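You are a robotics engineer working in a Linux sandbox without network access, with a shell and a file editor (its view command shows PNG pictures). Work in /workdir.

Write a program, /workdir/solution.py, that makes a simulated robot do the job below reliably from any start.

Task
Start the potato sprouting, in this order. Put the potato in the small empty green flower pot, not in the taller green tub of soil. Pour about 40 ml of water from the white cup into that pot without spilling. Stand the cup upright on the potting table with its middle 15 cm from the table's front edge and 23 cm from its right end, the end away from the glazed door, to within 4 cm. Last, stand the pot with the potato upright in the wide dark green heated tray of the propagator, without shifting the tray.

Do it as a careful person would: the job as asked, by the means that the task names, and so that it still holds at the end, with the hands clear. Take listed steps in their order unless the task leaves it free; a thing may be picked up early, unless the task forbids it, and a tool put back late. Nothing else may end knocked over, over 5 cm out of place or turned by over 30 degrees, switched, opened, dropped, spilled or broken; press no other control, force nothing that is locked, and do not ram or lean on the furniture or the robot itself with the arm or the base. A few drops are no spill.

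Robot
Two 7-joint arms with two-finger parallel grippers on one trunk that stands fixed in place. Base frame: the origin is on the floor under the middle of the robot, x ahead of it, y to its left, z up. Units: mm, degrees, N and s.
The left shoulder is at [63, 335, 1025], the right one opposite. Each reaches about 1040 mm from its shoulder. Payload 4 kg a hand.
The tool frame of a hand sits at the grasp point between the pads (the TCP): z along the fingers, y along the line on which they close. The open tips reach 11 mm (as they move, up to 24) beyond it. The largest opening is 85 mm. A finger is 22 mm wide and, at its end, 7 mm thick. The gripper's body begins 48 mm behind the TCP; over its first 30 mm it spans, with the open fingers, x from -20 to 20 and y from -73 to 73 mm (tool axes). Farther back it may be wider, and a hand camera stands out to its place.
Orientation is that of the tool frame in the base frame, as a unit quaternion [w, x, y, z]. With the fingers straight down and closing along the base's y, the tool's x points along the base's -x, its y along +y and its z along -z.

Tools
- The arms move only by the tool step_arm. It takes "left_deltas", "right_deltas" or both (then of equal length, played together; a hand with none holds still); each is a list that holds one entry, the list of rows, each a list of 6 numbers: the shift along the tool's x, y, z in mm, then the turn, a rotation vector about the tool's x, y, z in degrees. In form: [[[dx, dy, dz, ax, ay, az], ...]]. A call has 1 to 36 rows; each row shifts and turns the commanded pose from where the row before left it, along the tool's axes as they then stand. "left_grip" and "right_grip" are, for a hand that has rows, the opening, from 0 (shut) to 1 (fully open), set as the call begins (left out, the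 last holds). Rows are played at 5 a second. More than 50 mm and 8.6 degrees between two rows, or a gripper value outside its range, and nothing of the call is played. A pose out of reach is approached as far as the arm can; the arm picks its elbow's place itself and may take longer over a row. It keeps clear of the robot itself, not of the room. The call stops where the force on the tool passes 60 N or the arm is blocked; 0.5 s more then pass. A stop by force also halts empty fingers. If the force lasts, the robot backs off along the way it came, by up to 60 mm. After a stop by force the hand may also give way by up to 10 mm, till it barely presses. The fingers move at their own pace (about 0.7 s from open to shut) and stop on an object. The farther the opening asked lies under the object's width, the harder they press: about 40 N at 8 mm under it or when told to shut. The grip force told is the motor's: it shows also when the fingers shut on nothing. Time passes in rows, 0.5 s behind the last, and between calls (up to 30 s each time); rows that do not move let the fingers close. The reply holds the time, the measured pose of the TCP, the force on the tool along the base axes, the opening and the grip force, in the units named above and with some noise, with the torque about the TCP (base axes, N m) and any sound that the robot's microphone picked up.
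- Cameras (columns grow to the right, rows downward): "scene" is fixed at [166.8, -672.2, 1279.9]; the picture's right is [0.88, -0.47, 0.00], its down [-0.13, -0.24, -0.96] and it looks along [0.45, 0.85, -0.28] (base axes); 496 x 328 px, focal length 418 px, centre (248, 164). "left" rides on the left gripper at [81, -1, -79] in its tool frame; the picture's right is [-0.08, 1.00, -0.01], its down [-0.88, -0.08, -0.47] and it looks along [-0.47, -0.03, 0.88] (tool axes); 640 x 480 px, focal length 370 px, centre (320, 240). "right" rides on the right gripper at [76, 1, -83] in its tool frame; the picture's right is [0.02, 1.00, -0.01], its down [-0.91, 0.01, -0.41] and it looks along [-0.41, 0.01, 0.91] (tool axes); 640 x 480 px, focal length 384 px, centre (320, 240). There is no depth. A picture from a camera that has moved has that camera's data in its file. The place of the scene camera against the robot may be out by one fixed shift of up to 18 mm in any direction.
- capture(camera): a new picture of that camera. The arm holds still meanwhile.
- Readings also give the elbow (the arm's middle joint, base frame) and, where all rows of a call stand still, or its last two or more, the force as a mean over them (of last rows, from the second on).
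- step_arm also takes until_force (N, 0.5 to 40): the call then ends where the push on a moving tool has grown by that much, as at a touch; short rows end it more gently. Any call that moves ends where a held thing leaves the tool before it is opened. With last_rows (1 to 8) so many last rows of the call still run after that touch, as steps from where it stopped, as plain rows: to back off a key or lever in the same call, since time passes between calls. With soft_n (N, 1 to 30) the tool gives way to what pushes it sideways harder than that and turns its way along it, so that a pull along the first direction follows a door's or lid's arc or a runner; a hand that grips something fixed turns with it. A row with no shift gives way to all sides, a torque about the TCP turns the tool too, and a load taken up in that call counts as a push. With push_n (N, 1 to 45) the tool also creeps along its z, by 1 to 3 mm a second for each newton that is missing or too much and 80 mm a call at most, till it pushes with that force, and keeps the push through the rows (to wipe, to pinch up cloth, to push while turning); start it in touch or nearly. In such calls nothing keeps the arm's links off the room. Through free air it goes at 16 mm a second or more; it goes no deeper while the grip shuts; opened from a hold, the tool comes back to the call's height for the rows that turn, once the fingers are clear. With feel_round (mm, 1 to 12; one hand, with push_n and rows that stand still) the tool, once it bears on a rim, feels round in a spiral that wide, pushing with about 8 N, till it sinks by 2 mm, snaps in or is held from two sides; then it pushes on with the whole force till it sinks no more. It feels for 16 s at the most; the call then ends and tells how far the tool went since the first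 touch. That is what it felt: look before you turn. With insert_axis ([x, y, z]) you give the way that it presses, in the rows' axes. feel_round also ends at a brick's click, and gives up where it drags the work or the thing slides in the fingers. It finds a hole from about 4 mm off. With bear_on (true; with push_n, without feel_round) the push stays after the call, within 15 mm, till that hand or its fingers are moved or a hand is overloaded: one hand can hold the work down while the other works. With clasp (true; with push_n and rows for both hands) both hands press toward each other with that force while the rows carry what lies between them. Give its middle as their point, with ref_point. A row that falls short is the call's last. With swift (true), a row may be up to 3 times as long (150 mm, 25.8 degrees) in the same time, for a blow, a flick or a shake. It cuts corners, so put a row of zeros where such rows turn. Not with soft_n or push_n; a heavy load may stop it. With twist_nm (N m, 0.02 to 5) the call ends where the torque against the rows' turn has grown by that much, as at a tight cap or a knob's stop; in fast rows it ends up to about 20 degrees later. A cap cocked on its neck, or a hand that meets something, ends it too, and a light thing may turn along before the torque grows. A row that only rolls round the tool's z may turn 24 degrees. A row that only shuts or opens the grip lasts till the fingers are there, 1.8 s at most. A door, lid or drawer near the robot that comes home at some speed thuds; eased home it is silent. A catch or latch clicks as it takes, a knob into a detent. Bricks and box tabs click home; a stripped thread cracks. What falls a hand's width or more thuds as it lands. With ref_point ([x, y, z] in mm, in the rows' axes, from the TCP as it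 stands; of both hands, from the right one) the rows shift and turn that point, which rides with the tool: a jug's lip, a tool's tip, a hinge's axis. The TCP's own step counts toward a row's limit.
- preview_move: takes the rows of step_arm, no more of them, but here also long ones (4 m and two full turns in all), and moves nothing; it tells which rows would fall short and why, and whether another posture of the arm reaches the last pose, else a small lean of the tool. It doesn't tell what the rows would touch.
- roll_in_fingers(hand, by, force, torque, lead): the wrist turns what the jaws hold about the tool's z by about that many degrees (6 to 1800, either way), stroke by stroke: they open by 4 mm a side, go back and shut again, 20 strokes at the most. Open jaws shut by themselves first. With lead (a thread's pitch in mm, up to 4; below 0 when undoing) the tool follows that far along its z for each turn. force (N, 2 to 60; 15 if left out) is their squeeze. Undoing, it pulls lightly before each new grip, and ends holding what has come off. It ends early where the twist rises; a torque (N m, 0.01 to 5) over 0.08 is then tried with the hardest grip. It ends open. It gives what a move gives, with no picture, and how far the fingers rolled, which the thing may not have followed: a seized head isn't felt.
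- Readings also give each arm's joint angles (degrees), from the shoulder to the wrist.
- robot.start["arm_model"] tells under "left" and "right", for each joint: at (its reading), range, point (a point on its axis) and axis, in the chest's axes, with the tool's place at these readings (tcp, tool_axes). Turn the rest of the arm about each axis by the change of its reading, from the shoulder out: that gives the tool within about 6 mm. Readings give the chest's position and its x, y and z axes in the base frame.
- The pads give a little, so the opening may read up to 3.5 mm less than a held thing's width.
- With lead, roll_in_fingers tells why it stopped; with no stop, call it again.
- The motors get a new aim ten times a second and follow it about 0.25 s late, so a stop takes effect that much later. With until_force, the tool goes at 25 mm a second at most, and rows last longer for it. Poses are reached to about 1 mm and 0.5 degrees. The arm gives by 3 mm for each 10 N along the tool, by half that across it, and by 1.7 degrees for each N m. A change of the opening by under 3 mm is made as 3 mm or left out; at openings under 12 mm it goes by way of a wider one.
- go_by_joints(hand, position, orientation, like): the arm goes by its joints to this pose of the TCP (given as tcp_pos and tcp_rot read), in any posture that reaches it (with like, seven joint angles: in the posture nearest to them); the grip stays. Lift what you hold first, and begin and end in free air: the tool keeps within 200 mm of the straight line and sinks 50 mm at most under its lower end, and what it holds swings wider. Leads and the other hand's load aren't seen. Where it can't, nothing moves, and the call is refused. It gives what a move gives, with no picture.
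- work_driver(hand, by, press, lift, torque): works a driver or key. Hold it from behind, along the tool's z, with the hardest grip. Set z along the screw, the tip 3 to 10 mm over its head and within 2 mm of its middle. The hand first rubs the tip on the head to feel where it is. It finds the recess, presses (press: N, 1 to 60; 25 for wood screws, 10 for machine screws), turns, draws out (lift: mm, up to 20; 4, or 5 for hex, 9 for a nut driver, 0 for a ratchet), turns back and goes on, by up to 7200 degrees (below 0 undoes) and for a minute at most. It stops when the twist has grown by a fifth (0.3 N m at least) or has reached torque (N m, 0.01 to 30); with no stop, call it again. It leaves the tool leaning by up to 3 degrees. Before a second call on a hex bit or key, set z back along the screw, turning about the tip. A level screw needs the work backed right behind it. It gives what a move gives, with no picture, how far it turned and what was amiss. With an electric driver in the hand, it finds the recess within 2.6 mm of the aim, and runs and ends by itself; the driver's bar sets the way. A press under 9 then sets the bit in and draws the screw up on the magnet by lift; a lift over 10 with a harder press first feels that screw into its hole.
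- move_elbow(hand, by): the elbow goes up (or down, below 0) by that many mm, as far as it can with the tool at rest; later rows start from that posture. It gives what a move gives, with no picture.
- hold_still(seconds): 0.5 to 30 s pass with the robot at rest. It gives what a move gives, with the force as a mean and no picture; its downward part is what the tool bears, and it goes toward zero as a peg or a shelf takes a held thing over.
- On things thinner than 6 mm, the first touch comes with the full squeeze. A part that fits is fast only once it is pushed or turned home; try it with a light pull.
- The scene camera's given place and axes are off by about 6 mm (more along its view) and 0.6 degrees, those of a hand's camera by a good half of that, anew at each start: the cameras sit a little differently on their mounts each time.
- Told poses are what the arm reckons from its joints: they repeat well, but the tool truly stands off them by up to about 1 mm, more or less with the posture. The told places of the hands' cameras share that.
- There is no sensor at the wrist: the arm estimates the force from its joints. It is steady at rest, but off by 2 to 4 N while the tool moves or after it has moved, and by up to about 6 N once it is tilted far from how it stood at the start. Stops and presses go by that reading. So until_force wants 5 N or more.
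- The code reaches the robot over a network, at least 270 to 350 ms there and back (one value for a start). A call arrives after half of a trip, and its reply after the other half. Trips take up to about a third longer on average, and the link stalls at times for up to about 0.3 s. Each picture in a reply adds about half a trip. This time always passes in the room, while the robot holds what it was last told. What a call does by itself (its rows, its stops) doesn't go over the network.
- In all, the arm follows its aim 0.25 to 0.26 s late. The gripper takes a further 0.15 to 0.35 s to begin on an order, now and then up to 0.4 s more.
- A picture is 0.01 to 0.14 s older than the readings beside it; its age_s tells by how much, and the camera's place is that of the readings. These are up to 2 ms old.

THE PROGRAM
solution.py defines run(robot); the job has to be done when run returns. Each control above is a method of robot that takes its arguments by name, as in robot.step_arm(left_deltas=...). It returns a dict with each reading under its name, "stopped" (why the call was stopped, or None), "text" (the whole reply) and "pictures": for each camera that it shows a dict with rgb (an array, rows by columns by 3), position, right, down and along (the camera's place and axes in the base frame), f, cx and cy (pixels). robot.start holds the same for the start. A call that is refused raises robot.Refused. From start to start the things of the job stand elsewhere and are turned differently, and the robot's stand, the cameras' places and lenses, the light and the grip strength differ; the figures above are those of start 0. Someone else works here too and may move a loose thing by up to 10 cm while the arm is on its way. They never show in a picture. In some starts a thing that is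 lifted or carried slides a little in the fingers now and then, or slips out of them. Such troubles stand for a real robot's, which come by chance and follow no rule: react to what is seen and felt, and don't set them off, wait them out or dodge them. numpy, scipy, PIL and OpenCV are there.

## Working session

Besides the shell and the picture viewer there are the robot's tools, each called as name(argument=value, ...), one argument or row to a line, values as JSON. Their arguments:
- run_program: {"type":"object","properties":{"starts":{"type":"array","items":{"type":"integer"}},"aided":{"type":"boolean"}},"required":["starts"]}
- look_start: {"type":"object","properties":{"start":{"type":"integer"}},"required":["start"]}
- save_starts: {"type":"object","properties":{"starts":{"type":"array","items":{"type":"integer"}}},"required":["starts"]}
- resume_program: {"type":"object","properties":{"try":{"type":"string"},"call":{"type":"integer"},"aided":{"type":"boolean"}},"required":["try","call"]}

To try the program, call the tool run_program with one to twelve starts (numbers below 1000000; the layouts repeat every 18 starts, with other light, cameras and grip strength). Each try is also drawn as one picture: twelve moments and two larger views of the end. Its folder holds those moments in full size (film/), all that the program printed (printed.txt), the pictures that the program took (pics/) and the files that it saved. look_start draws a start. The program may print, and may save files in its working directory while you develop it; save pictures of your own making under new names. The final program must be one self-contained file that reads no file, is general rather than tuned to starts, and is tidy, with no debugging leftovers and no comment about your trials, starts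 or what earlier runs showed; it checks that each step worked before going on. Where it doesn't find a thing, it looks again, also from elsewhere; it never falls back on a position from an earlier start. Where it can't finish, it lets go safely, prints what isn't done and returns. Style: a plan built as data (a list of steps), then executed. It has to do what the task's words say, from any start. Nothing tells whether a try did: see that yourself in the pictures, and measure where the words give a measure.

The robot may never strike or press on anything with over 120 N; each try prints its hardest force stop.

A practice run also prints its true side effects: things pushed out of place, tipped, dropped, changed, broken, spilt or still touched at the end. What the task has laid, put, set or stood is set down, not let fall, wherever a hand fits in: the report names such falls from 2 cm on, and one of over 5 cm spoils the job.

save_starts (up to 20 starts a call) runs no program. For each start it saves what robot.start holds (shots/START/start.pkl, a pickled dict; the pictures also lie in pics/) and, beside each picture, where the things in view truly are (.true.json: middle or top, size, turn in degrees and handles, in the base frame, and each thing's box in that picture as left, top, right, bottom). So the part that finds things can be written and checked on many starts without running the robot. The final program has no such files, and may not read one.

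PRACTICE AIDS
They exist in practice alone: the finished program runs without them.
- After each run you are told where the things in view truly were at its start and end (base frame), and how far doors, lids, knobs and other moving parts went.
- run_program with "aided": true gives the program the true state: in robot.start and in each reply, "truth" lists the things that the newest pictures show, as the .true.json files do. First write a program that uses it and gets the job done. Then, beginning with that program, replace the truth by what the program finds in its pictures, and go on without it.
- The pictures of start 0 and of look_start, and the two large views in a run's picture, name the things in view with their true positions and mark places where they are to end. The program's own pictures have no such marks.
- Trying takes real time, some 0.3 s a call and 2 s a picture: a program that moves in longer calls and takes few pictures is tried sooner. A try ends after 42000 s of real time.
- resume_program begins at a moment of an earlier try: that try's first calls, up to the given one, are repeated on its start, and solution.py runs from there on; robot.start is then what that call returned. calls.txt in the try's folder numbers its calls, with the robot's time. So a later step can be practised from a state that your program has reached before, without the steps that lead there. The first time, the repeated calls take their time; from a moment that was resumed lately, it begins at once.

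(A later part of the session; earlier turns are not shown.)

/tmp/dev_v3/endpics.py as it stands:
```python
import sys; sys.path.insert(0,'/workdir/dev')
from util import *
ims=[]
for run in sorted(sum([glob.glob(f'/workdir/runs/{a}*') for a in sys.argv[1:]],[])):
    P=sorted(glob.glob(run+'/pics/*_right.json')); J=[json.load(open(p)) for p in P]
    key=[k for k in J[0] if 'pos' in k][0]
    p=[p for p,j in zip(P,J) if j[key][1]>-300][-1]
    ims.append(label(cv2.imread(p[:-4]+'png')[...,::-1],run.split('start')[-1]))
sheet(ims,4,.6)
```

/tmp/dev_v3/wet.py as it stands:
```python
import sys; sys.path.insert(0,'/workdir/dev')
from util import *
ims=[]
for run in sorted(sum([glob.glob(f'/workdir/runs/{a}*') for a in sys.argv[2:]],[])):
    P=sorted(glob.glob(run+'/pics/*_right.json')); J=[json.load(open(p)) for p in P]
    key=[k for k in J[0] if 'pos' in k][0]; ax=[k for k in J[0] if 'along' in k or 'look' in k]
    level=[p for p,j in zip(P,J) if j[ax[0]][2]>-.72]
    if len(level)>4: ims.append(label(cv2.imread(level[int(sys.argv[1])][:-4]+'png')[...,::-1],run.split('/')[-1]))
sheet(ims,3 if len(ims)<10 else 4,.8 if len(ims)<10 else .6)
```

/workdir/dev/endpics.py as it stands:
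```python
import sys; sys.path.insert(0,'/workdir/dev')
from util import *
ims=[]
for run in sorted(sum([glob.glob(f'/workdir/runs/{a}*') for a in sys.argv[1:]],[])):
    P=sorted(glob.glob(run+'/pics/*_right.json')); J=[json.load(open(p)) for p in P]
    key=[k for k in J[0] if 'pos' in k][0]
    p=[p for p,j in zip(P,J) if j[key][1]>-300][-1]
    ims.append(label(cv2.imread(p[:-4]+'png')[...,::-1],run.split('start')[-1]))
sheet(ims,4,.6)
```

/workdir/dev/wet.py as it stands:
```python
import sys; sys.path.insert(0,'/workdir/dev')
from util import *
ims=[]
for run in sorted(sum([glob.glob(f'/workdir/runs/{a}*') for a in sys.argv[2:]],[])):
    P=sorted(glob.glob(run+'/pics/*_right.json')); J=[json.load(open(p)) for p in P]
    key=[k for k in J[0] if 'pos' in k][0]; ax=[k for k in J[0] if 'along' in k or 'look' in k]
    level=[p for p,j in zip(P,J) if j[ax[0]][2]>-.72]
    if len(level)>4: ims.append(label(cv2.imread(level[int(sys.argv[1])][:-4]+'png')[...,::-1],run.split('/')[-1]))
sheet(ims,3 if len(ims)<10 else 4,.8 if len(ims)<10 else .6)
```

View /tmp/m.png

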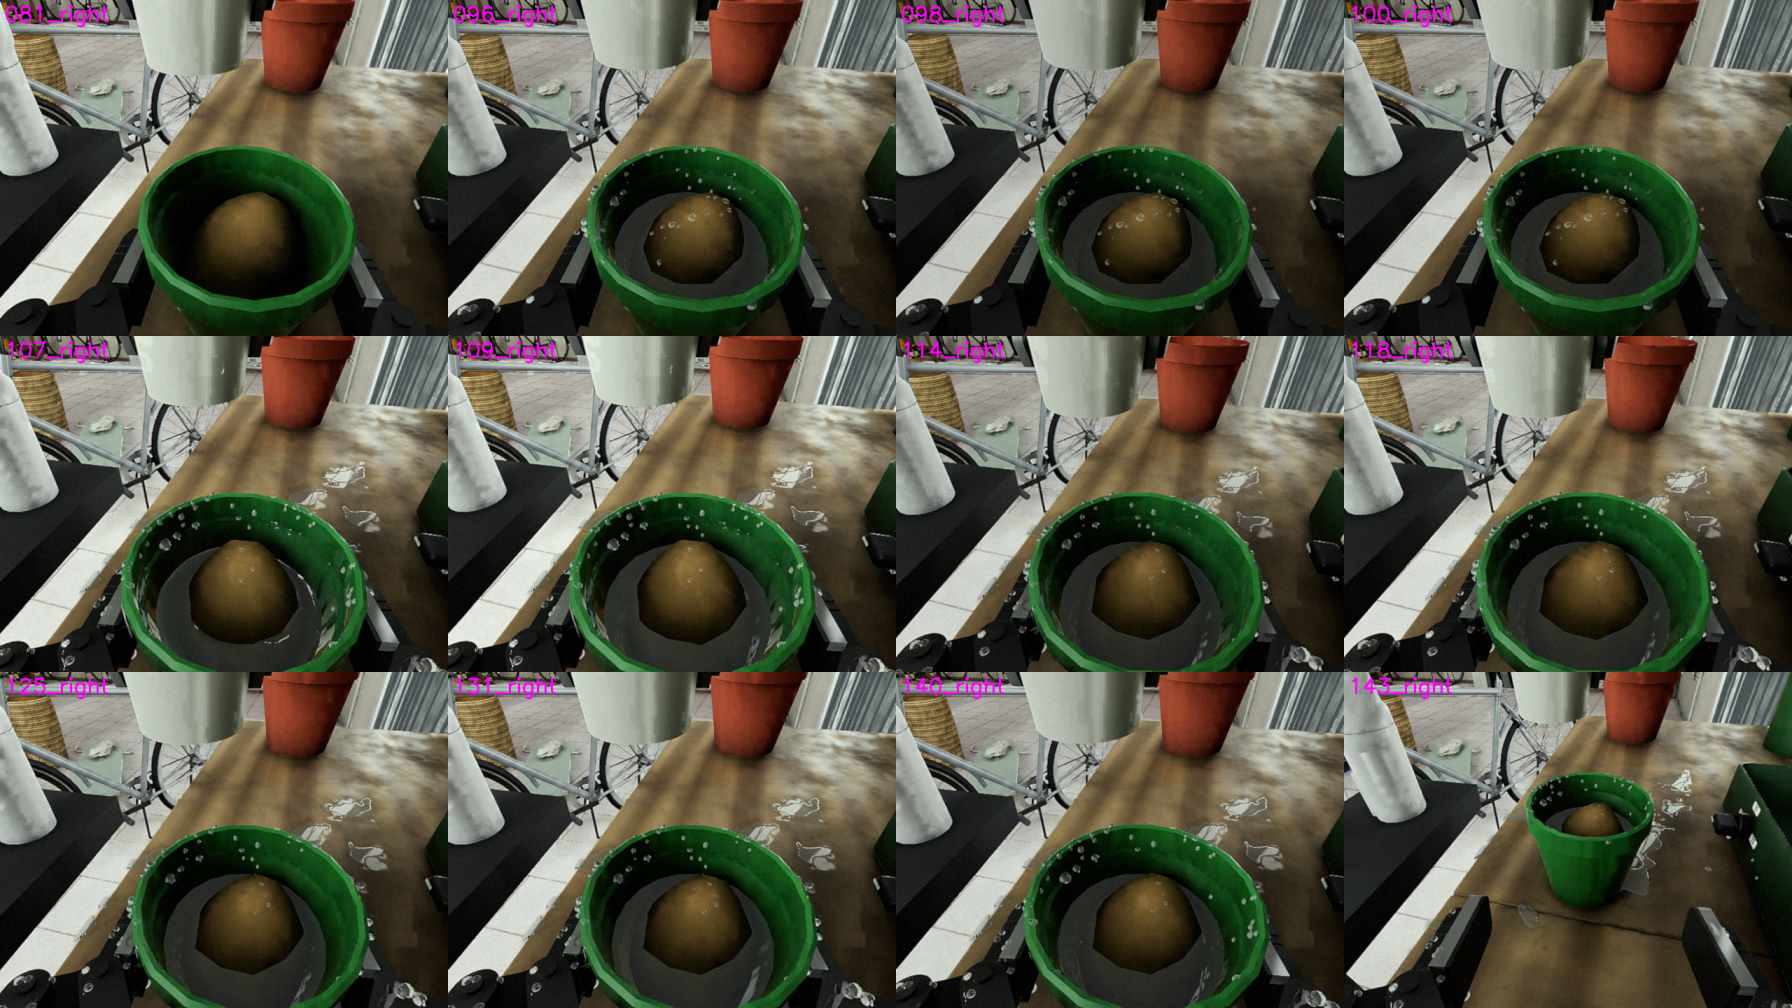

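run_program(
  starts=[1057,1058,1059,1060,1061,1062,1063,1064,1065,1066,1067,1068],
)

```text
start 1057: the program ran to its end; ended at 315 s after 183 calls; force stops 0; side effects: none; picture: runs/069_start1057/film.png
truly, at the start (base frame, mm): potato middle [553.0, 304.0, 915.0], turned -16.0 degrees; nursery pot middle [521.0, 78.0, 927.0], turned 105.0 degrees; degreaser cup middle [523.0, -78.0, 927.0], turned -90.0 degrees; potting table top top [523.0, 42.0, 892.0], turned -90.0 degrees; propagator tray top [763.0, 42.0, 895.0], turned -90.0 degrees; clay pot middle [561.0, 429.0, 945.0], turned -148.0 degrees; propagator heat dial middle [641.0, 142.0, 917.0], turned to 0.0 degrees (shut 0.0, open 180.0); grow light switch middle [720.0, -88.0, 1234.0], turned to -14.0 degrees (shut -14.0, open 14.0); heated propagator middle [773.0, 42.0, 1069.0], turned -90.0 degrees
truly, at the end (base frame, mm): nursery pot middle [759.0, 37.0, 931.0], turned 91.0 degrees; degreaser cup middle [582.0, -225.0, 927.0], turned -120.0 degrees; potting table top top [523.0, 42.0, 892.0], turned -90.0 degrees; propagator tray top [763.0, 42.0, 895.0], turned -90.0 degrees; clay pot middle [561.0, 429.0, 945.0], turned -148.0 degrees; key safe door middle [853.0, 419.0, 1294.0], turned to 0.0 degrees (shut 0.0, open 110.0); tub of potting soil middle [775.0, 429.0, 952.0], turned -57.0 degrees; grow light switch middle [720.0, -88.0, 1234.0], turned to -14.0 degrees (shut -14.0, open 14.0); second code wheel middle [843.0, 422.0, 1422.0], turned to 0.0 degrees (shut 0.0, open 240.0); third code wheel middle [843.0, 370.0, 1422.0], turned to 0.0 degrees (shut 0.0, open 240.0); propagator heat dial middle [641.0, 142.0, 917.0], turned to 0.0 degrees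 (shut 0.0, open 180.0); garden rag middle [762.0, -334.0, 893.0], its own corners [[673.0, -292.0, 892.0], [673.0, -293.0, 894.0], [851.0, -297.0, 894.0], [852.0, -295.0, 892.0]], 57% lying open
truly, parts that move: propagator heat dial turns from 0 (shut) to 180 (open) degrees: 0 at the start, 0 to 0 on the way, 0 at the end; grow light switch turns from -14 (shut) to 14 (open) degrees: -14 at the start, -14 to -14 on the way, -14 at the end; key safe door turns from 0 (shut) to 110 (open) degrees: 0 at the start, 0 to 0 on the way, 0 at the end; second code wheel turns from 0 (shut) to 240 (open) degrees: 0 at the start, 0 to 0 on the way, 0 at the end; third code wheel turns from 0 (shut) to 240 (open) degrees: 0 at the start, 0 to 0 on the way, 0 at the end
Done: find the table's front right corner
Done: measure the table's height
Done: find the things on the table
Done: put the potato in the pot
Done: bring the cup to the pot
Done: steady the pot
Poured: 39 ml, by the level in the cup.
Done: pour the water into the pot
Done: let go of the pot
Done: stand the cup at its place
Done: stand the pot in the tray
Done: see that the cup is still at its place

start 1058: the program ran to its end; ended at 271 s after 148 calls; force stops 0; side effects: none; picture: runs/069_start1058/film.png
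truly, at the start (base frame, mm): potato middle [452.0, 319.0, 918.0], turned 164.0 degrees; nursery pot middle [510.0, 91.0, 930.0], turned -86.0 degrees; degreaser cup middle [519.0, -58.0, 929.0], turned -86.0 degrees; potting table top top [511.0, 62.0, 894.0], turned -86.0 degrees; propagator tray top [751.0, 77.0, 898.0], turned -86.0 degrees; grow light switch middle [716.0, -56.0, 1236.0], turned to -14.0 degrees (shut -14.0, open 14.0); clay pot middle [508.0, 442.0, 948.0], turned -53.0 degrees; propagator heat dial middle [623.0, 169.0, 920.0], turned to 0.0 degrees (shut 0.0, open 180.0)
truly, at the end (base frame, mm): potato middle [747.0, 73.0, 930.0], turned -51.0 degrees; nursery pot middle [746.0, 76.0, 934.0], turned -103.0 degrees; degreaser cup middle [586.0, -204.0, 929.0], turned -116.0 degrees; potting table top top [511.0, 62.0, 894.0], turned -86.0 degrees; propagator tray top [751.0, 77.0, 898.0], turned -86.0 degrees; clay pot middle [508.0, 442.0, 948.0], turned -53.0 degrees; key safe door middle [816.0, 459.0, 1297.0], turned to 0.0 degrees (shut 0.0, open 110.0); tub of potting soil middle [742.0, 450.0, 954.0], turned -126.0 degrees; propagator heat dial middle [623.0, 169.0, 920.0], turned to 0.0 degrees (shut 0.0, open 180.0); grow light switch middle [716.0, -56.0, 1236.0], turned to -14.0 degrees (shut -14.0, open 14.0)
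truly, parts that move: grow light switch turns from -14 (shut) to 14 (open) degrees: -14 at the start, -14 to -14 on the way, -14 at the end; propagator heat dial turns from 0 (shut) to 180 (open) degrees: 0 at the start, 0 to 0 on the way, 0 at the end; key safe door turns from 0 (shut) to 110 (open) degrees: 0 at the start, 0 to 0 on the way, 0 at the end
Done: find the table's front right corner
Done: measure the table's height
Done: find the things on the table
Done: put the potato in the pot
Done: bring the cup to the pot
Done: steady the pot
Poured: 46 ml, by the level in the cup.
Done: pour the water into the pot
Done: let go of the pot
Done: stand the cup at its place
Done: stand the pot in the tray
Done: see that the cup is still at its place

start 1059: the program ran to its end; ended at 269 s after 156 calls; force stops 0; side effects: none; picture: runs/069_start1059/film.png
truly, at the start (base frame, mm): potato middle [510.0, 255.0, 926.0], turned 11.0 degrees; nursery pot middle [463.0, 93.0, 938.0], turned 133.0 degrees; degreaser cup middle [496.0, -62.0, 937.0], turned 90.0 degrees; potting table top top [480.0, 51.0, 902.0], turned -88.0 degrees; propagator tray top [720.0, 58.0, 906.0], turned -88.0 degrees; clay pot middle [513.0, 428.0, 956.0], turned -120.0 degrees; grow light switch middle [680.0, -73.0, 1244.0], turned to -14.0 degrees (shut -14.0, open 14.0); propagator heat dial middle [595.0, 154.0, 928.0], turned to 0.0 degrees (shut 0.0, open 180.0); heated propagator middle [730.0, 58.0, 1080.0], turned -88.0 degrees; tub of potting soil middle [719.0, 435.0, 962.0], turned -128.0 degrees
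truly, at the end (base frame, mm): nursery pot middle [718.0, 58.0, 942.0], turned 115.0 degrees; degreaser cup middle [544.0, -215.0, 937.0], turned 59.0 degrees; potting table top top [480.0, 51.0, 902.0], turned -88.0 degrees; propagator tray top [720.0, 58.0, 906.0], turned -88.0 degrees; clay pot middle [513.0, 428.0, 956.0], turned -120.0 degrees; tub of potting soil middle [719.0, 435.0, 962.0], turned -128.0 degrees; grow light switch middle [680.0, -73.0, 1244.0], turned to -14.0 degrees (shut -14.0, open 14.0); propagator heat dial middle [595.0, 154.0, 928.0], turned to 0.0 degrees (shut 0.0, open 180.0); garden rag middle [731.0, -317.0, 904.0], its own corners [[640.0, -278.0, 903.0], [640.0, -279.0, 905.0], [818.0, -277.0, 905.0], [819.0, -276.0, 903.0]], 57% lying open; chervil drawer middle [840.0, -636.0, 1247.0], slid to 0.0 (shut 0.0, open 115.0); cress drawer middle [840.0, -636.0, 1175.0], slid to 0.0 (shut 0.0, open 115.0); poppy drawer middle [840.0, -636.0, 1319.0], slid to 0.0 (shut 0.0, open 115.0)
truly, parts that move: grow light switch turns from -14 (shut) to 14 (open) degrees: -14 at the start, -14 to -14 on the way, -14 at the end; propagator heat dial turns from 0 (shut) to 180 (open) degrees: 0 at the start, 0 to 0 on the way, 0 at the end; poppy drawer slides from 0 (shut) to 115 (open) mm: 0 at the start, 0 to 0 on the way, 0 at the end; chervil drawer slides from 0 (shut) to 115 (open) mm: 0 at the start, 0 to 0 on the way, 0 at the end; cress drawer slides from 0 (shut) to 115 (open) mm: 0 at the start, 0 to 0 on the way, 0 at the end
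Done: find the table's front right corner
Done: measure the table's height
Done: find the things on the table
Done: put the potato in the pot
Done: bring the cup to the pot
Done: steady the pot
Poured: 39 ml, by the level in the cup.
Done: pour the water into the pot
Done: let go of the pot
Done: stand the cup at its place
Done: stand the pot in the tray
Done: see that the cup is still at its place

start 1060: the program ran to its end; ended at 339 s after 191 calls; force stops 0; side effects: none; picture: runs/069_start1060/film.png
truly, at the start (base frame, mm): potato middle [541.0, 257.0, 931.0], turned -31.0 degrees; nursery pot middle [482.0, 25.0, 943.0], turned -146.0 degrees; degreaser cup middle [469.0, -114.0, 942.0], turned -94.0 degrees; potting table top top [477.0, 5.0, 907.0], turned -94.0 degrees; propagator tray top [716.0, -9.0, 911.0], turned -94.0 degrees; grow light switch middle [665.0, -136.0, 1249.0], turned to -14.0 degrees (shut -14.0, open 14.0); propagator heat dial middle [600.0, 98.0, 933.0], turned to 0.0 degrees (shut 0.0, open 180.0); clay pot middle [530.0, 397.0, 961.0], turned -87.0 degrees; heated propagator middle [726.0, -10.0, 1085.0], turned -94.0 degrees
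truly, at the end (base frame, mm): nursery pot middle [711.0, -6.0, 947.0], turned 173.0 degrees; degreaser cup middle [518.0, -270.0, 942.0], turned -124.0 degrees; potting table top top [477.0, 5.0, 907.0], turned -94.0 degrees; propagator tray top [716.0, -9.0, 911.0], turned -94.0 degrees; clay pot middle [530.0, 397.0, 961.0], turned -87.0 degrees; grow light switch middle [665.0, -136.0, 1249.0], turned to -14.0 degrees (shut -14.0, open 14.0); tub of potting soil middle [745.0, 370.0, 967.0], turned -96.0 degrees; garden rag middle [693.0, -384.0, 909.0], its own corners [[606.0, -337.0, 908.0], [606.0, -338.0, 910.0], [783.0, -352.0, 910.0], [784.0, -351.0, 908.0]], 57% lying open; propagator heat dial middle [600.0, 98.0, 933.0], turned to 0.0 degrees (shut 0.0, open 180.0)
truly, parts that move: grow light switch turns from -14 (shut) to 14 (open) degrees: -14 at the start, -14 to -14 on the way, -14 at the end; propagator heat dial turns from 0 (shut) to 180 (open) degrees: 0 at the start, 0 to 0 on the way, 0 at the end; key safe door turns from 0 (shut) to 110 (open) degrees: 0 at the start, 0 to 0 on the way, 0 at the end
Done: find the table's front right corner
Done: measure the table's height
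Done: find the things on the table
Setback: the potato is not in front of the fingers.
Done: put the potato in the pot
Done: bring the cup to the pot
Done: steady the pot
Poured: 41 ml, by the level in the cup.
Done: pour the water into the pot
Done: let go of the pot
Done: stand the cup at its place
Done: stand the pot in the tray
Done: see that the cup is still at its place

start 1061: the program ran to its end; ended at 275 s after 152 calls; force stops 0; side effects: none; picture: runs/069_start1061/film.png
truly, at the start (base frame, mm): potato middle [502.0, 297.0, 928.0], turned 46.0 degrees; nursery pot middle [494.0, 63.0, 940.0], turned 102.0 degrees; degreaser cup middle [526.0, -88.0, 939.0], turned 66.0 degrees; potting table top top [492.0, 50.0, 904.0], turned -89.0 degrees; propagator tray top [732.0, 55.0, 908.0], turned -89.0 degrees; grow light switch middle [691.0, -76.0, 1246.0], turned to -14.0 degrees (shut -14.0, open 14.0); propagator heat dial middle [608.0, 153.0, 930.0], turned to 0.0 degrees (shut 0.0, open 180.0); clay pot middle [519.0, 428.0, 958.0], turned -142.0 degrees; heated propagator middle [742.0, 55.0, 1082.0], turned -89.0 degrees
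truly, at the end (base frame, mm): nursery pot middle [730.0, 55.0, 944.0], turned 85.0 degrees; degreaser cup middle [554.0, -218.0, 939.0], turned 36.0 degrees; potting table top top [492.0, 50.0, 904.0], turned -89.0 degrees; propagator tray top [732.0, 55.0, 908.0], turned -89.0 degrees; clay pot middle [519.0, 428.0, 958.0], turned -142.0 degrees; tub of potting soil middle [743.0, 425.0, 964.0], turned -121.0 degrees; propagator heat dial middle [608.0, 153.0, 930.0], turned to 0.0 degrees (shut 0.0, open 180.0); garden rag middle [740.0, -320.0, 906.0], its own corners [[649.0, -281.0, 905.0], [650.0, -282.0, 907.0], [827.0, -281.0, 907.0], [828.0, -279.0, 905.0]], 57% lying open; chervil drawer middle [846.0, -640.0, 1249.0], slid to 0.0 (shut 0.0, open 115.0); cress drawer middle [846.0, -640.0, 1177.0], slid to 0.0 (shut 0.0, open 115.0)
truly, parts that move: grow light switch turns from -14 (shut) to 14 (open) degrees: -14 at the start, -14 to -14 on the way, -14 at the end; propagator heat dial turns from 0 (shut) to 180 (open) degrees: 0 at the start, 0 to 0 on the way, 0 at the end; chervil drawer slides from 0 (shut) to 115 (open) mm: 0 at the start, 0 to 0 on the way, 0 at the end; cress drawer slides from 0 (shut) to 115 (open) mm: 0 at the start, 0 to 0 on the way, 0 at the end
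Done: find the table's front right corner
Done: measure the table's height
Done: find the things on the table
Done: put the potato in the pot
Done: bring the cup to the pot
Done: steady the pot
Poured: 42 ml, by the level in the cup.
Done: pour the water into the pot
Done: let go of the pot
Done: stand the cup at its place
Done: stand the pot in the tray
Done: see that the cup is still at its place

start 1062: the program ran to its end; ended at 261 s after 151 calls; force stops 0; side effects: none; picture: runs/069_start1062/film.png
truly, at the start (base frame, mm): potato middle [539.0, 281.0, 926.0], turned -36.0 degrees; nursery pot middle [499.0, 46.0, 938.0], turned 30.0 degrees; degreaser cup middle [511.0, -105.0, 938.0], turned 27.0 degrees; potting table top top [512.0, 32.0, 902.0], turned -89.0 degrees; propagator tray top [752.0, 35.0, 906.0], turned -89.0 degrees; grow light switch middle [710.0, -95.0, 1245.0], turned to -14.0 degrees (shut -14.0, open 14.0); propagator heat dial middle [629.0, 134.0, 928.0], turned to 0.0 degrees (shut 0.0, open 180.0); clay pot middle [539.0, 417.0, 956.0], turned -77.0 degrees
truly, at the end (base frame, mm): nursery pot middle [748.0, 39.0, 942.0], turned 40.0 degrees; degreaser cup middle [573.0, -236.0, 938.0], turned -3.0 degrees; potting table top top [512.0, 32.0, 902.0], turned -89.0 degrees; propagator tray top [752.0, 35.0, 906.0], turned -89.0 degrees; clay pot middle [539.0, 417.0, 956.0], turned -77.0 degrees; key safe door middle [836.0, 413.0, 1305.0], turned to 0.0 degrees (shut 0.0, open 110.0); tub of potting soil middle [769.0, 422.0, 962.0], turned -55.0 degrees; garden rag middle [756.0, -340.0, 904.0], its own corners [[666.0, -300.0, 903.0], [667.0, -301.0, 905.0], [844.0, -302.0, 905.0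], [845.0, -300.0, 903.0]], 57% lying open; propagator heat dial middle [629.0, 134.0, 928.0], turned to 0.0 degrees (shut 0.0, open 180.0)
truly, parts that move: grow light switch turns from -14 (shut) to 14 (open) degrees: -14 at the start, -14 to -14 on the way, -14 at the end; propagator heat dial turns from 0 (shut) to 180 (open) degrees: 0 at the start, 0 to 0 on the way, 0 at the end; key safe door turns from 0 (shut) to 110 (open) degrees: 0 at the start, 0 to 0 on the way, 0 at the end
Done: find the table's front right corner
Done: measure the table's height
Done: find the things on the table
Done: put the potato in the pot
Done: bring the cup to the pot
Done: steady the pot
Poured: 38 ml, by the level in the cup.
Done: pour the water into the pot
Done: let go of the pot
Done: stand the cup at its place
Done: stand the pot in the tray
Done: see that the cup is still at its place

start 1063: the program ran to its end; ended at 257 s after 145 calls; force stops 0; side effects: none; picture: runs/069_start1063/film.png
truly, at the start (base frame, mm): potato middle [514.0, 216.0, 924.0], turned 77.0 degrees; nursery pot middle [460.0, 93.0, 936.0], turned 21.0 degrees; degreaser cup middle [505.0, -65.0, 936.0], turned -55.0 degrees; potting table top top [474.0, 53.0, 900.0], turned -86.0 degrees; propagator tray top [713.0, 68.0, 904.0], turned -86.0 degrees; grow light switch middle [678.0, -65.0, 1243.0], turned to -14.0 degrees (shut -14.0, open 14.0); clay pot middle [489.0, 442.0, 954.0], turned -75.0 degrees; propagator heat dial middle [585.0, 160.0, 926.0], turned to 0.0 degrees (shut 0.0, open 180.0)
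truly, at the end (base frame, mm): nursery pot middle [714.0, 68.0, 940.0], turned 8.0 degrees; degreaser cup middle [552.0, -213.0, 936.0], turned -86.0 degrees; potting table top top [474.0, 53.0, 900.0], turned -86.0 degrees; propagator tray top [713.0, 68.0, 904.0], turned -86.0 degrees; clay pot middle [489.0, 442.0, 954.0], turned -75.0 degrees; key safe door middle [779.0, 449.0, 1303.0], turned to 0.0 degrees (shut 0.0, open 110.0); tub of potting soil middle [705.0, 446.0, 961.0], turned -60.0 degrees; propagator heat dial middle [585.0, 160.0, 926.0], turned to 0.0 degrees (shut 0.0, open 180.0); grow light switch middle [678.0, -65.0, 1243.0], turned to -14.0 degrees (shut -14.0, open 14.0); garden rag middle [737.0, -307.0, 902.0], its own corners [[644.0, -271.0, 901.0], [645.0, -272.0, 903.0], [822.0, -264.0, 903.0], [823.0, -262.0, 901.0]], 57% lying open; chervil drawer middle [856.0, -622.0, 1246.0], slid to 0.0 (shut 0.0, open 115.0); cress drawer middle [856.0, -622.0, 1174.0], slid to 0.0 (shut 0.0, open 115.0)
truly, parts that move: grow light switch turns from -14 (shut) to 14 (open) degrees: -14 at the start, -14 to -14 on the way, -14 at the end; propagator heat dial turns from 0 (shut) to 180 (open) degrees: 0 at the start, 0 to 0 on the way, 0 at the end; chervil drawer slides from 0 (shut) to 115 (open) mm: 0 at the start, 0 to 0 on the way, 0 at the end; cress drawer slides from 0 (shut) to 115 (open) mm: 0 at the start, 0 to 0 on the way, 0 at the end; key safe door turns from 0 (shut) to 110 (open) degrees: 0 at the start, 0 to 0 on the way, 0 at the end
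Done: find the table's front right corner
Done: measure the table's height
Done: find the things on the table
Done: put the potato in the pot
Done: bring the cup to the pot
Done: steady the pot
Poured: 39 ml, by the level in the cup.
Done: pour the water into the pot
Done: let go of the pot
Done: stand the cup at its place
Done: stand the pot in the tray
Done: see that the cup is still at its place

start 1064: the program ran to its end; ended at 311 s after 170 calls; force stops 0; side effects: none; picture: runs/069_start1064/film.png
truly, at the start (base frame, mm): potato middle [487.0, 165.0, 917.0], turned -169.0 degrees; nursery pot middle [477.0, 78.0, 929.0], turned -88.0 degrees; degreaser cup middle [499.0, -80.0, 928.0], turned 32.0 degrees; potting table top top [478.0, 48.0, 893.0], turned -88.0 degrees; propagator tray top [718.0, 54.0, 897.0], turned -88.0 degrees; propagator heat dial middle [593.0, 151.0, 919.0], turned to 0.0 degrees (shut 0.0, open 180.0); clay pot middle [508.0, 436.0, 947.0], turned -47.0 degrees; grow light switch middle [678.0, -77.0, 1235.0], turned to -14.0 degrees (shut -14.0, open 14.0); heated propagator middle [728.0, 55.0, 1071.0], turned -88.0 degrees; tub of potting soil middle [719.0, 431.0, 953.0], turned -29.0 degrees
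truly, at the end (base frame, mm): potato middle [719.0, 57.0, 928.0], turned -122.0 degrees; nursery pot middle [718.0, 56.0, 933.0], turned -122.0 degrees; degreaser cup middle [546.0, -221.0, 928.0], turned 4.0 degrees; potting table top top [478.0, 48.0, 893.0], turned -88.0 degrees; propagator tray top [718.0, 54.0, 897.0], turned -88.0 degrees; clay pot middle [508.0, 436.0, 947.0], turned -47.0 degrees; tub of potting soil middle [719.0, 431.0, 953.0], turned -29.0 degrees; grow light switch middle [678.0, -77.0, 1235.0], turned to -14.0 degrees (shut -14.0, open 14.0); propagator heat dial middle [593.0, 151.0, 919.0], turned to 0.0 degrees (shut 0.0, open 180.0); garden rag middle [728.0, -321.0, 895.0], its own corners [[637.0, -282.0, 894.0], [637.0, -283.0, 896.0], [815.0, -282.0, 896.0], [816.0, -280.0, 894.0]], 57% lying open; chervil drawer middle [836.0, -640.0, 1238.0], slid to 0.0 (shut 0.0, open 115.0); cress drawer middle [836.0, -640.0, 1166.0], slid to 0.0 (shut 0.0, open 115.0)
truly, parts that move: propagator heat dial turns from 0 (shut) to 180 (open) degrees: 0 at the start, 0 to 0 on the way, 0 at the end; grow light switch turns from -14 (shut) to 14 (open) degrees: -14 at the start, -14 to -14 on the way, -14 at the end; chervil drawer slides from 0 (shut) to 115 (open) mm: 0 at the start, 0 to 0 on the way, 0 at the end; cress drawer slides from 0 (shut) to 115 (open) mm: 0 at the start, 0 to 0 on the way, 0 at the end
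Done: find the table's front right corner
Done: measure the table's height
Done: find the things on the table
Setback: the potato slipped out of the fingers.
Done: put the potato in the pot
Done: bring the cup to the pot
Done: steady the pot
Poured: 39 ml, by the level in the cup.
Done: pour the water into the pot
Done: let go of the pot
Done: stand the cup at its place
Done: stand the pot in the tray
Done: see that the cup is still at its place

start 1065: the program ran to its end; ended at 305 s after 174 calls; force stops 0; side effects: none; picture: runs/069_start1065/film.png
truly, at the start (base frame, mm): potato middle [594.0, 257.0, 923.0], turned 26.0 degrees; nursery pot middle [528.0, 70.0, 936.0], turned -92.0 degrees; degreaser cup middle [523.0, -89.0, 935.0], turned -160.0 degrees; potting table top top [527.0, 40.0, 900.0], turned -92.0 degrees; propagator tray top [767.0, 33.0, 904.0], turned -92.0 degrees; grow light switch middle [720.0, -96.0, 1242.0], turned to -14.0 degrees (shut -14.0, open 14.0); clay pot middle [569.0, 412.0, 954.0], turned -117.0 degrees; propagator heat dial middle [648.0, 136.0, 926.0], turned to 0.0 degrees (shut 0.0, open 180.0)
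truly, at the end (base frame, mm): potato middle [766.0, 36.0, 936.0], turned -24.0 degrees; nursery pot middle [767.0, 35.0, 940.0], turned -111.0 degrees; degreaser cup middle [574.0, -233.0, 935.0], turned 170.0 degrees; propagator tray top [767.0, 33.0, 904.0], turned -92.0 degrees; clay pot middle [569.0, 412.0, 954.0], turned -117.0 degrees; grow light switch middle [720.0, -96.0, 1242.0], turned to -14.0 degrees (shut -14.0, open 14.0); key safe door middle [868.0, 406.0, 1303.0], turned to 0.0 degrees (shut 0.0, open 110.0); garden rag middle [755.0, -343.0, 901.0], its own corners [[667.0, -299.0, 901.0], [667.0, -300.0, 902.0], [845.0, -308.0, 902.0], [846.0, -307.0, 901.0]], 57% lying open; tub of potting soil middle [811.0, 410.0, 960.0], turned -149.0 degrees; propagator heat dial middle [648.0, 136.0, 926.0], turned to 0.0 degrees (shut 0.0, open 180.0)
truly, parts that move: grow light switch turns from -14 (shut) to 14 (open) degrees: -14 at the start, -14 to -14 on the way, -14 at the end; propagator heat dial turns from 0 (shut) to 180 (open) degrees: 0 at the start, 0 to 0 on the way, 0 at the end; key safe door turns from 0 (shut) to 110 (open) degrees: 0 at the start, 0 to 0 on the way, 0 at the end
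Done: find the table's front right corner
Done: measure the table's height
Done: find the things on the table
Done: put the potato in the pot
Done: bring the cup to the pot
Done: steady the pot
Poured: 38 ml, by the level in the cup.
Done: pour the water into the pot
Done: let go of the pot
Done: stand the cup at its place
Done: stand the pot in the tray
Done: see that the cup is still at its place

start 1066: the program ran to its end; ended at 264 s after 149 calls; force stops 0; side effects: none; picture: runs/069_start1066/film.png
truly, at the start (base frame, mm): potato middle [514.0, 247.0, 928.0], turned -114.0 degrees; nursery pot middle [506.0, 30.0, 940.0], turned 141.0 degrees; degreaser cup middle [515.0, -138.0, 940.0], turned -93.0 degrees; potting table top top [521.0, -18.0, 904.0], turned -93.0 degrees; propagator tray top [761.0, -31.0, 908.0], turned -93.0 degrees; grow light switch middle [710.0, -159.0, 1247.0], turned to -14.0 degrees (shut -14.0, open 14.0); propagator heat dial middle [645.0, 75.0, 930.0], turned to 0.0 degrees (shut 0.0, open 180.0); clay pot middle [577.0, 353.0, 958.0], turned -125.0 degrees
truly, at the end (base frame, mm): potato middle [755.0, -26.0, 940.0], turned 131.0 degrees; nursery pot middle [756.0, -29.0, 944.0], turned 127.0 degrees; degreaser cup middle [562.0, -290.0, 940.0], turned -108.0 degrees; potting table top top [521.0, -18.0, 904.0], turned -93.0 degrees; propagator tray top [761.0, -31.0, 908.0], turned -93.0 degrees; clay pot middle [577.0, 353.0, 958.0], turned -125.0 degrees; grow light switch middle [710.0, -159.0, 1247.0], turned to -14.0 degrees (shut -14.0, open 14.0); key safe door middle [871.0, 340.0, 1307.0], turned to 0.0 degrees (shut 0.0, open 110.0); garden rag middle [740.0, -406.0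, 906.0], its own corners [[653.0, -360.0, 905.0], [653.0, -361.0, 907.0], [830.0, -374.0, 907.0], [831.0, -372.0, 905.0]], 57% lying open; tub of potting soil middle [798.0, 350.0, 964.0], turned -111.0 degrees
truly, parts that move: grow light switch turns from -14 (shut) to 14 (open) degrees: -14 at the start, -14 to -14 on the way, -14 at the end; propagator heat dial turns from 0 (shut) to 180 (open) degrees: 0 at the start, 0 to 0 on the way, 0 at the end; key safe door turns from 0 (shut) to 110 (open) degrees: 0 at the start, 0 to 0 on the way, 0 at the end
Done: find the table's front right corner
Done: measure the table's height
Done: find the things on the table
Done: put the potato in the pot
Done: bring the cup to the pot
Done: steady the pot
Poured: 40 ml, by the level in the cup.
Done: pour the water into the pot
Done: let go of the pot
Done: stand the cup at its place
Done: stand the pot in the tray
Done: see that the cup is still at its place

start 1067: the program ran to its end; ended at 257 s after 151 calls; force stops 0; side effects: none; picture: runs/069_start1067/film.png
truly, at the start (base frame, mm): potato middle [432.0, 265.0, 927.0], turned 0.0 degrees; nursery pot middle [497.0, 87.0, 939.0], turned 154.0 degrees; degreaser cup middle [494.0, -44.0, 938.0], turned -88.0 degrees; potting table top top [489.0, 76.0, 903.0], turned -88.0 degrees; propagator tray top [729.0, 85.0, 907.0], turned -88.0 degrees; grow light switch middle [691.0, -47.0, 1245.0], turned to -14.0 degrees (shut -14.0, open 14.0); propagator heat dial middle [604.0, 180.0, 929.0], turned to 0.0 degrees (shut 0.0, open 180.0); clay pot middle [514.0, 446.0, 957.0], turned -146.0 degrees; heated propagator middle [739.0, 85.0, 1081.0], turned -88.0 degrees
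truly, at the end (base frame, mm): potato middle [727.0, 82.0, 938.0], turned -83.0 degrees; nursery pot middle [726.0, 81.0, 943.0], turned 141.0 degrees; degreaser cup middle [555.0, -191.0, 938.0], turned -126.0 degrees; potting table top top [489.0, 76.0, 903.0], turned -88.0 degrees; propagator tray top [729.0, 85.0, 907.0], turned -88.0 degrees; clay pot middle [514.0, 446.0, 957.0], turned -146.0 degrees; tub of potting soil middle [730.0, 469.0, 963.0], turned -91.0 degrees; propagator heat dial middle [604.0, 180.0, 929.0], turned to 0.0 degrees (shut 0.0, open 180.0); grow light switch middle [691.0, -47.0, 1245.0], turned to -14.0 degrees (shut -14.0, open 14.0); chervil drawer middle [855.0, -609.0, 1248.0], slid to 0.0 (shut 0.0, open 115.0); garden rag middle [743.0, -290.0, 905.0], its own corners [[652.0, -253.0, 904.0], [653.0, -254.0, 906.0], [830.0, -250.0, 906.0], [831.0, -248.0, 904.0]], 57% lying open; cress drawer middle [855.0, -609.0, 1176.0], slid to 0.0 (shut 0.0, open 115.0); poppy drawer middle [855.0, -609.0, 1320.0], slid to 0.0 (shut 0.0, open 115.0); heated propagator middle [739.0, 85.0, 1081.0], turned -88.0 degrees
truly, parts that move: grow light switch turns from -14 (shut) to 14 (open) degrees: -14 at the start, -14 to -14 on the way, -14 at the end; propagator heat dial turns from 0 (shut) to 180 (open) degrees: 0 at the start, 0 to 0 on the way, 0 at the end; chervil drawer slides from 0 (shut) to 115 (open) mm: 0 at the start, 0 to 0 on the way, 0 at the end; cress drawer slides from 0 (shut) to 115 (open) mm: 0 at the start, 0 to 0 on the way, 0 at the end; poppy drawer slides from 0 (shut) to 115 (open) mm: 0 at the start, 0 to 0 on the way, 0 at the end
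Done: find the table's front right corner
Done: measure the table's height
Done: find the things on the table
Done: put the potato in the pot
Done: bring the cup to the pot
Done: steady the pot
Poured: 41 ml, by the level in the cup.
Done: pour the water into the pot
Done: let go of the pot
Done: stand the cup at its place
Done: stand the pot in the tray
Done: see that the cup is still at its place

start 1068: the program ran to its end; ended at 311 s after 172 calls; force stops 0; side effects: none; picture: runs/069_start1068/film.png
truly, at the start (base frame, mm): potato middle [462.0, 211.0, 914.0], turned 121.0 degrees; nursery pot middle [495.0, 40.0, 926.0], turned -94.0 degrees; degreaser cup middle [475.0, -100.0, 926.0], turned -7.0 degrees; potting table top top [494.0, 10.0, 890.0], turned -94.0 degrees; propagator tray top [733.0, -5.0, 894.0], turned -94.0 degrees; clay pot middle [538.0, 395.0, 944.0], turned -108.0 degrees; grow light switch middle [682.0, -132.0, 1233.0], turned to -14.0 degrees (shut -14.0, open 14.0); propagator heat dial middle [618.0, 103.0, 916.0], turned to 0.0 degrees (shut 0.0, open 180.0); heated propagator middle [743.0, -5.0, 1068.0], turned -94.0 degrees
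truly, at the end (base frame, mm): potato middle [728.0, -3.0, 926.0], turned 100.0 degrees; nursery pot middle [729.0, -6.0, 930.0], turned -142.0 degrees; degreaser cup middle [535.0, -263.0, 926.0], turned -42.0 degrees; potting table top top [494.0, 10.0, 890.0], turned -94.0 degrees; propagator tray top [733.0, -5.0, 894.0], turned -94.0 degrees; clay pot middle [538.0, 395.0, 944.0], turned -108.0 degrees; key safe door middle [845.0, 366.0, 1293.0], turned to 0.0 degrees (shut 0.0, open 110.0); garden rag middle [709.0, -379.0, 892.0], its own corners [[622.0, -333.0, 891.0], [623.0, -334.0, 893.0], [800.0, -348.0, 893.0], [801.0, -346.0, 891.0]], 57% lying open; tub of potting soil middle [770.0, 368.0, 950.0], turned -142.0 degrees; propagator heat dial middle [618.0, 103.0, 916.0], turned to 0.0 degrees (shut 0.0, open 180.0)
truly, parts that move: grow light switch turns from -14 (shut) to 14 (open) degrees: -14 at the start, -14 to -14 on the way, -14 at the end; propagator heat dial turns from 0 (shut) to 180 (open) degrees: 0 at the start, 0 to 0 on the way, 0 at the end; key safe door turns from 0 (shut) to 110 (open) degrees: 0 at the start, 0 to 0 on the way, 0 at the end
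Done: find the table's front right corner
Done: measure the table's height
Done: find the things on the table
Setback: the potato is not in front of the fingers.
Done: put the potato in the pot
Done: bring the cup to the pot
Done: steady the pot
Poured: 44 ml, by the level in the cup.
Done: pour the water into the pot
Done: let go of the pot
Done: stand the cup at its place
Done: stand the pot in the tray
Done: see that the cup is still at its place
```

```bash
cd /workdir && python dev/endpics.py 069 && cp /tmp/m.png /tmp/m_end.png && python dev/wet.py -1 069 && cp /tmp/m.png /tmp/m_wet.png; cmp solution.py /tmp/solution_v4.py && cmp solution.py runs/069_start1068/solution.py && echo same; rm -rf __pycache__; grep -nE "truth|open\(|pickle|imwrite|imread|\.save\(|np\.load|debug|trial" solution.py; grep -nE "^(import|from) " solution.py; grep -H "Setback\|Not done" runs/06[89]*/printed.txt; grep -h Poured runs/06[89]*/printed.txt | awk '{print $2}' | sort -n | xargs
```

```text
same
5:from contextlib import suppress
6:from dataclasses import dataclass, field, replace
7:from functools import lru_cache
8:from itertools import product
10:import cv2
11:import numpy as np
12:from scipy import ndimage
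13:from scipy.optimize import brentq, least_squares, minimize
14:from scipy.spatial import ConvexHull
15:from scipy.spatial.transform import Rotation
runs/068_start1051/printed.txt:Setback: the potato is not in front of the fingers.
runs/069_start1060/printed.txt:Setback: the potato is not in front of the fingers.
runs/069_start1064/printed.txt:Setback: the potato slipped out of the fingers.
runs/069_start1068/printed.txt:Setback: the potato is not in front of the fingers.
37 37 38 38 39 39 39 39 40 40 40 40 41 41 41 41 42 42 42 43 44 44 46 48
```

View /tmp/m_end.png

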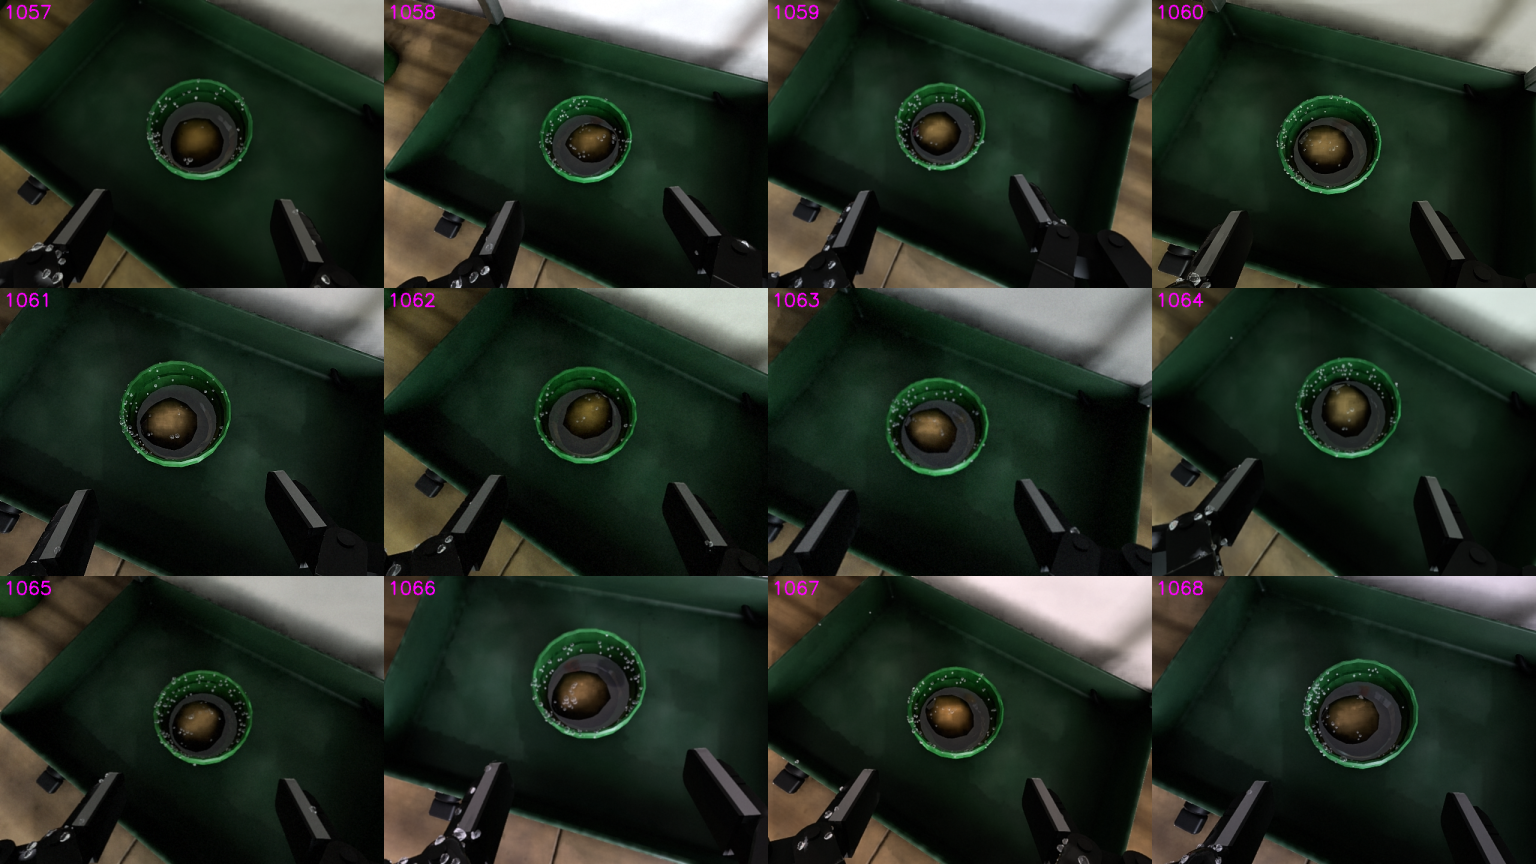

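View /tmp/m_wet.png

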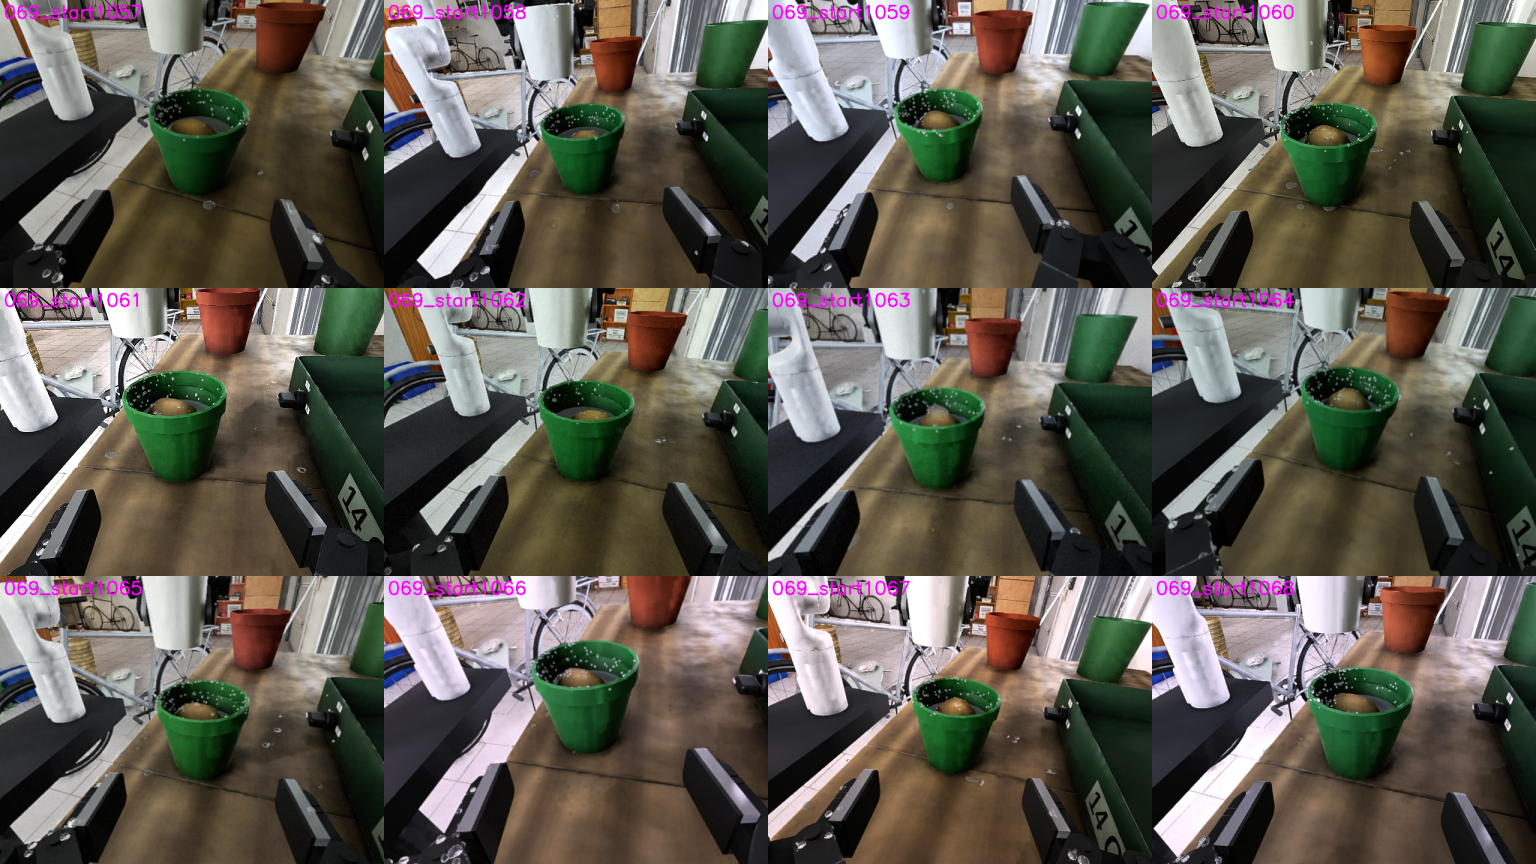

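View /workdir/runs/069_start1064/film.png

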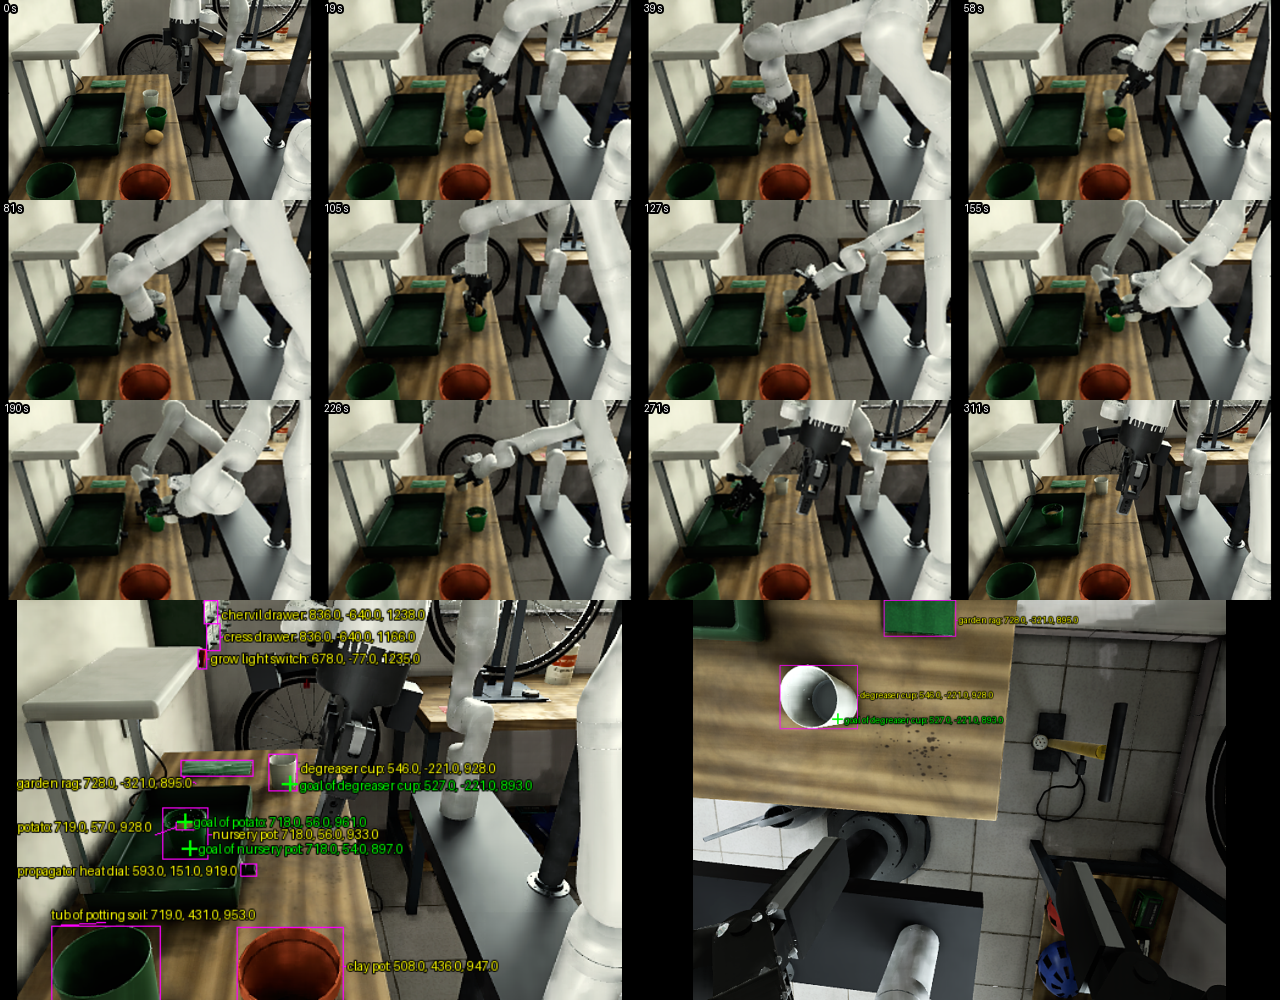

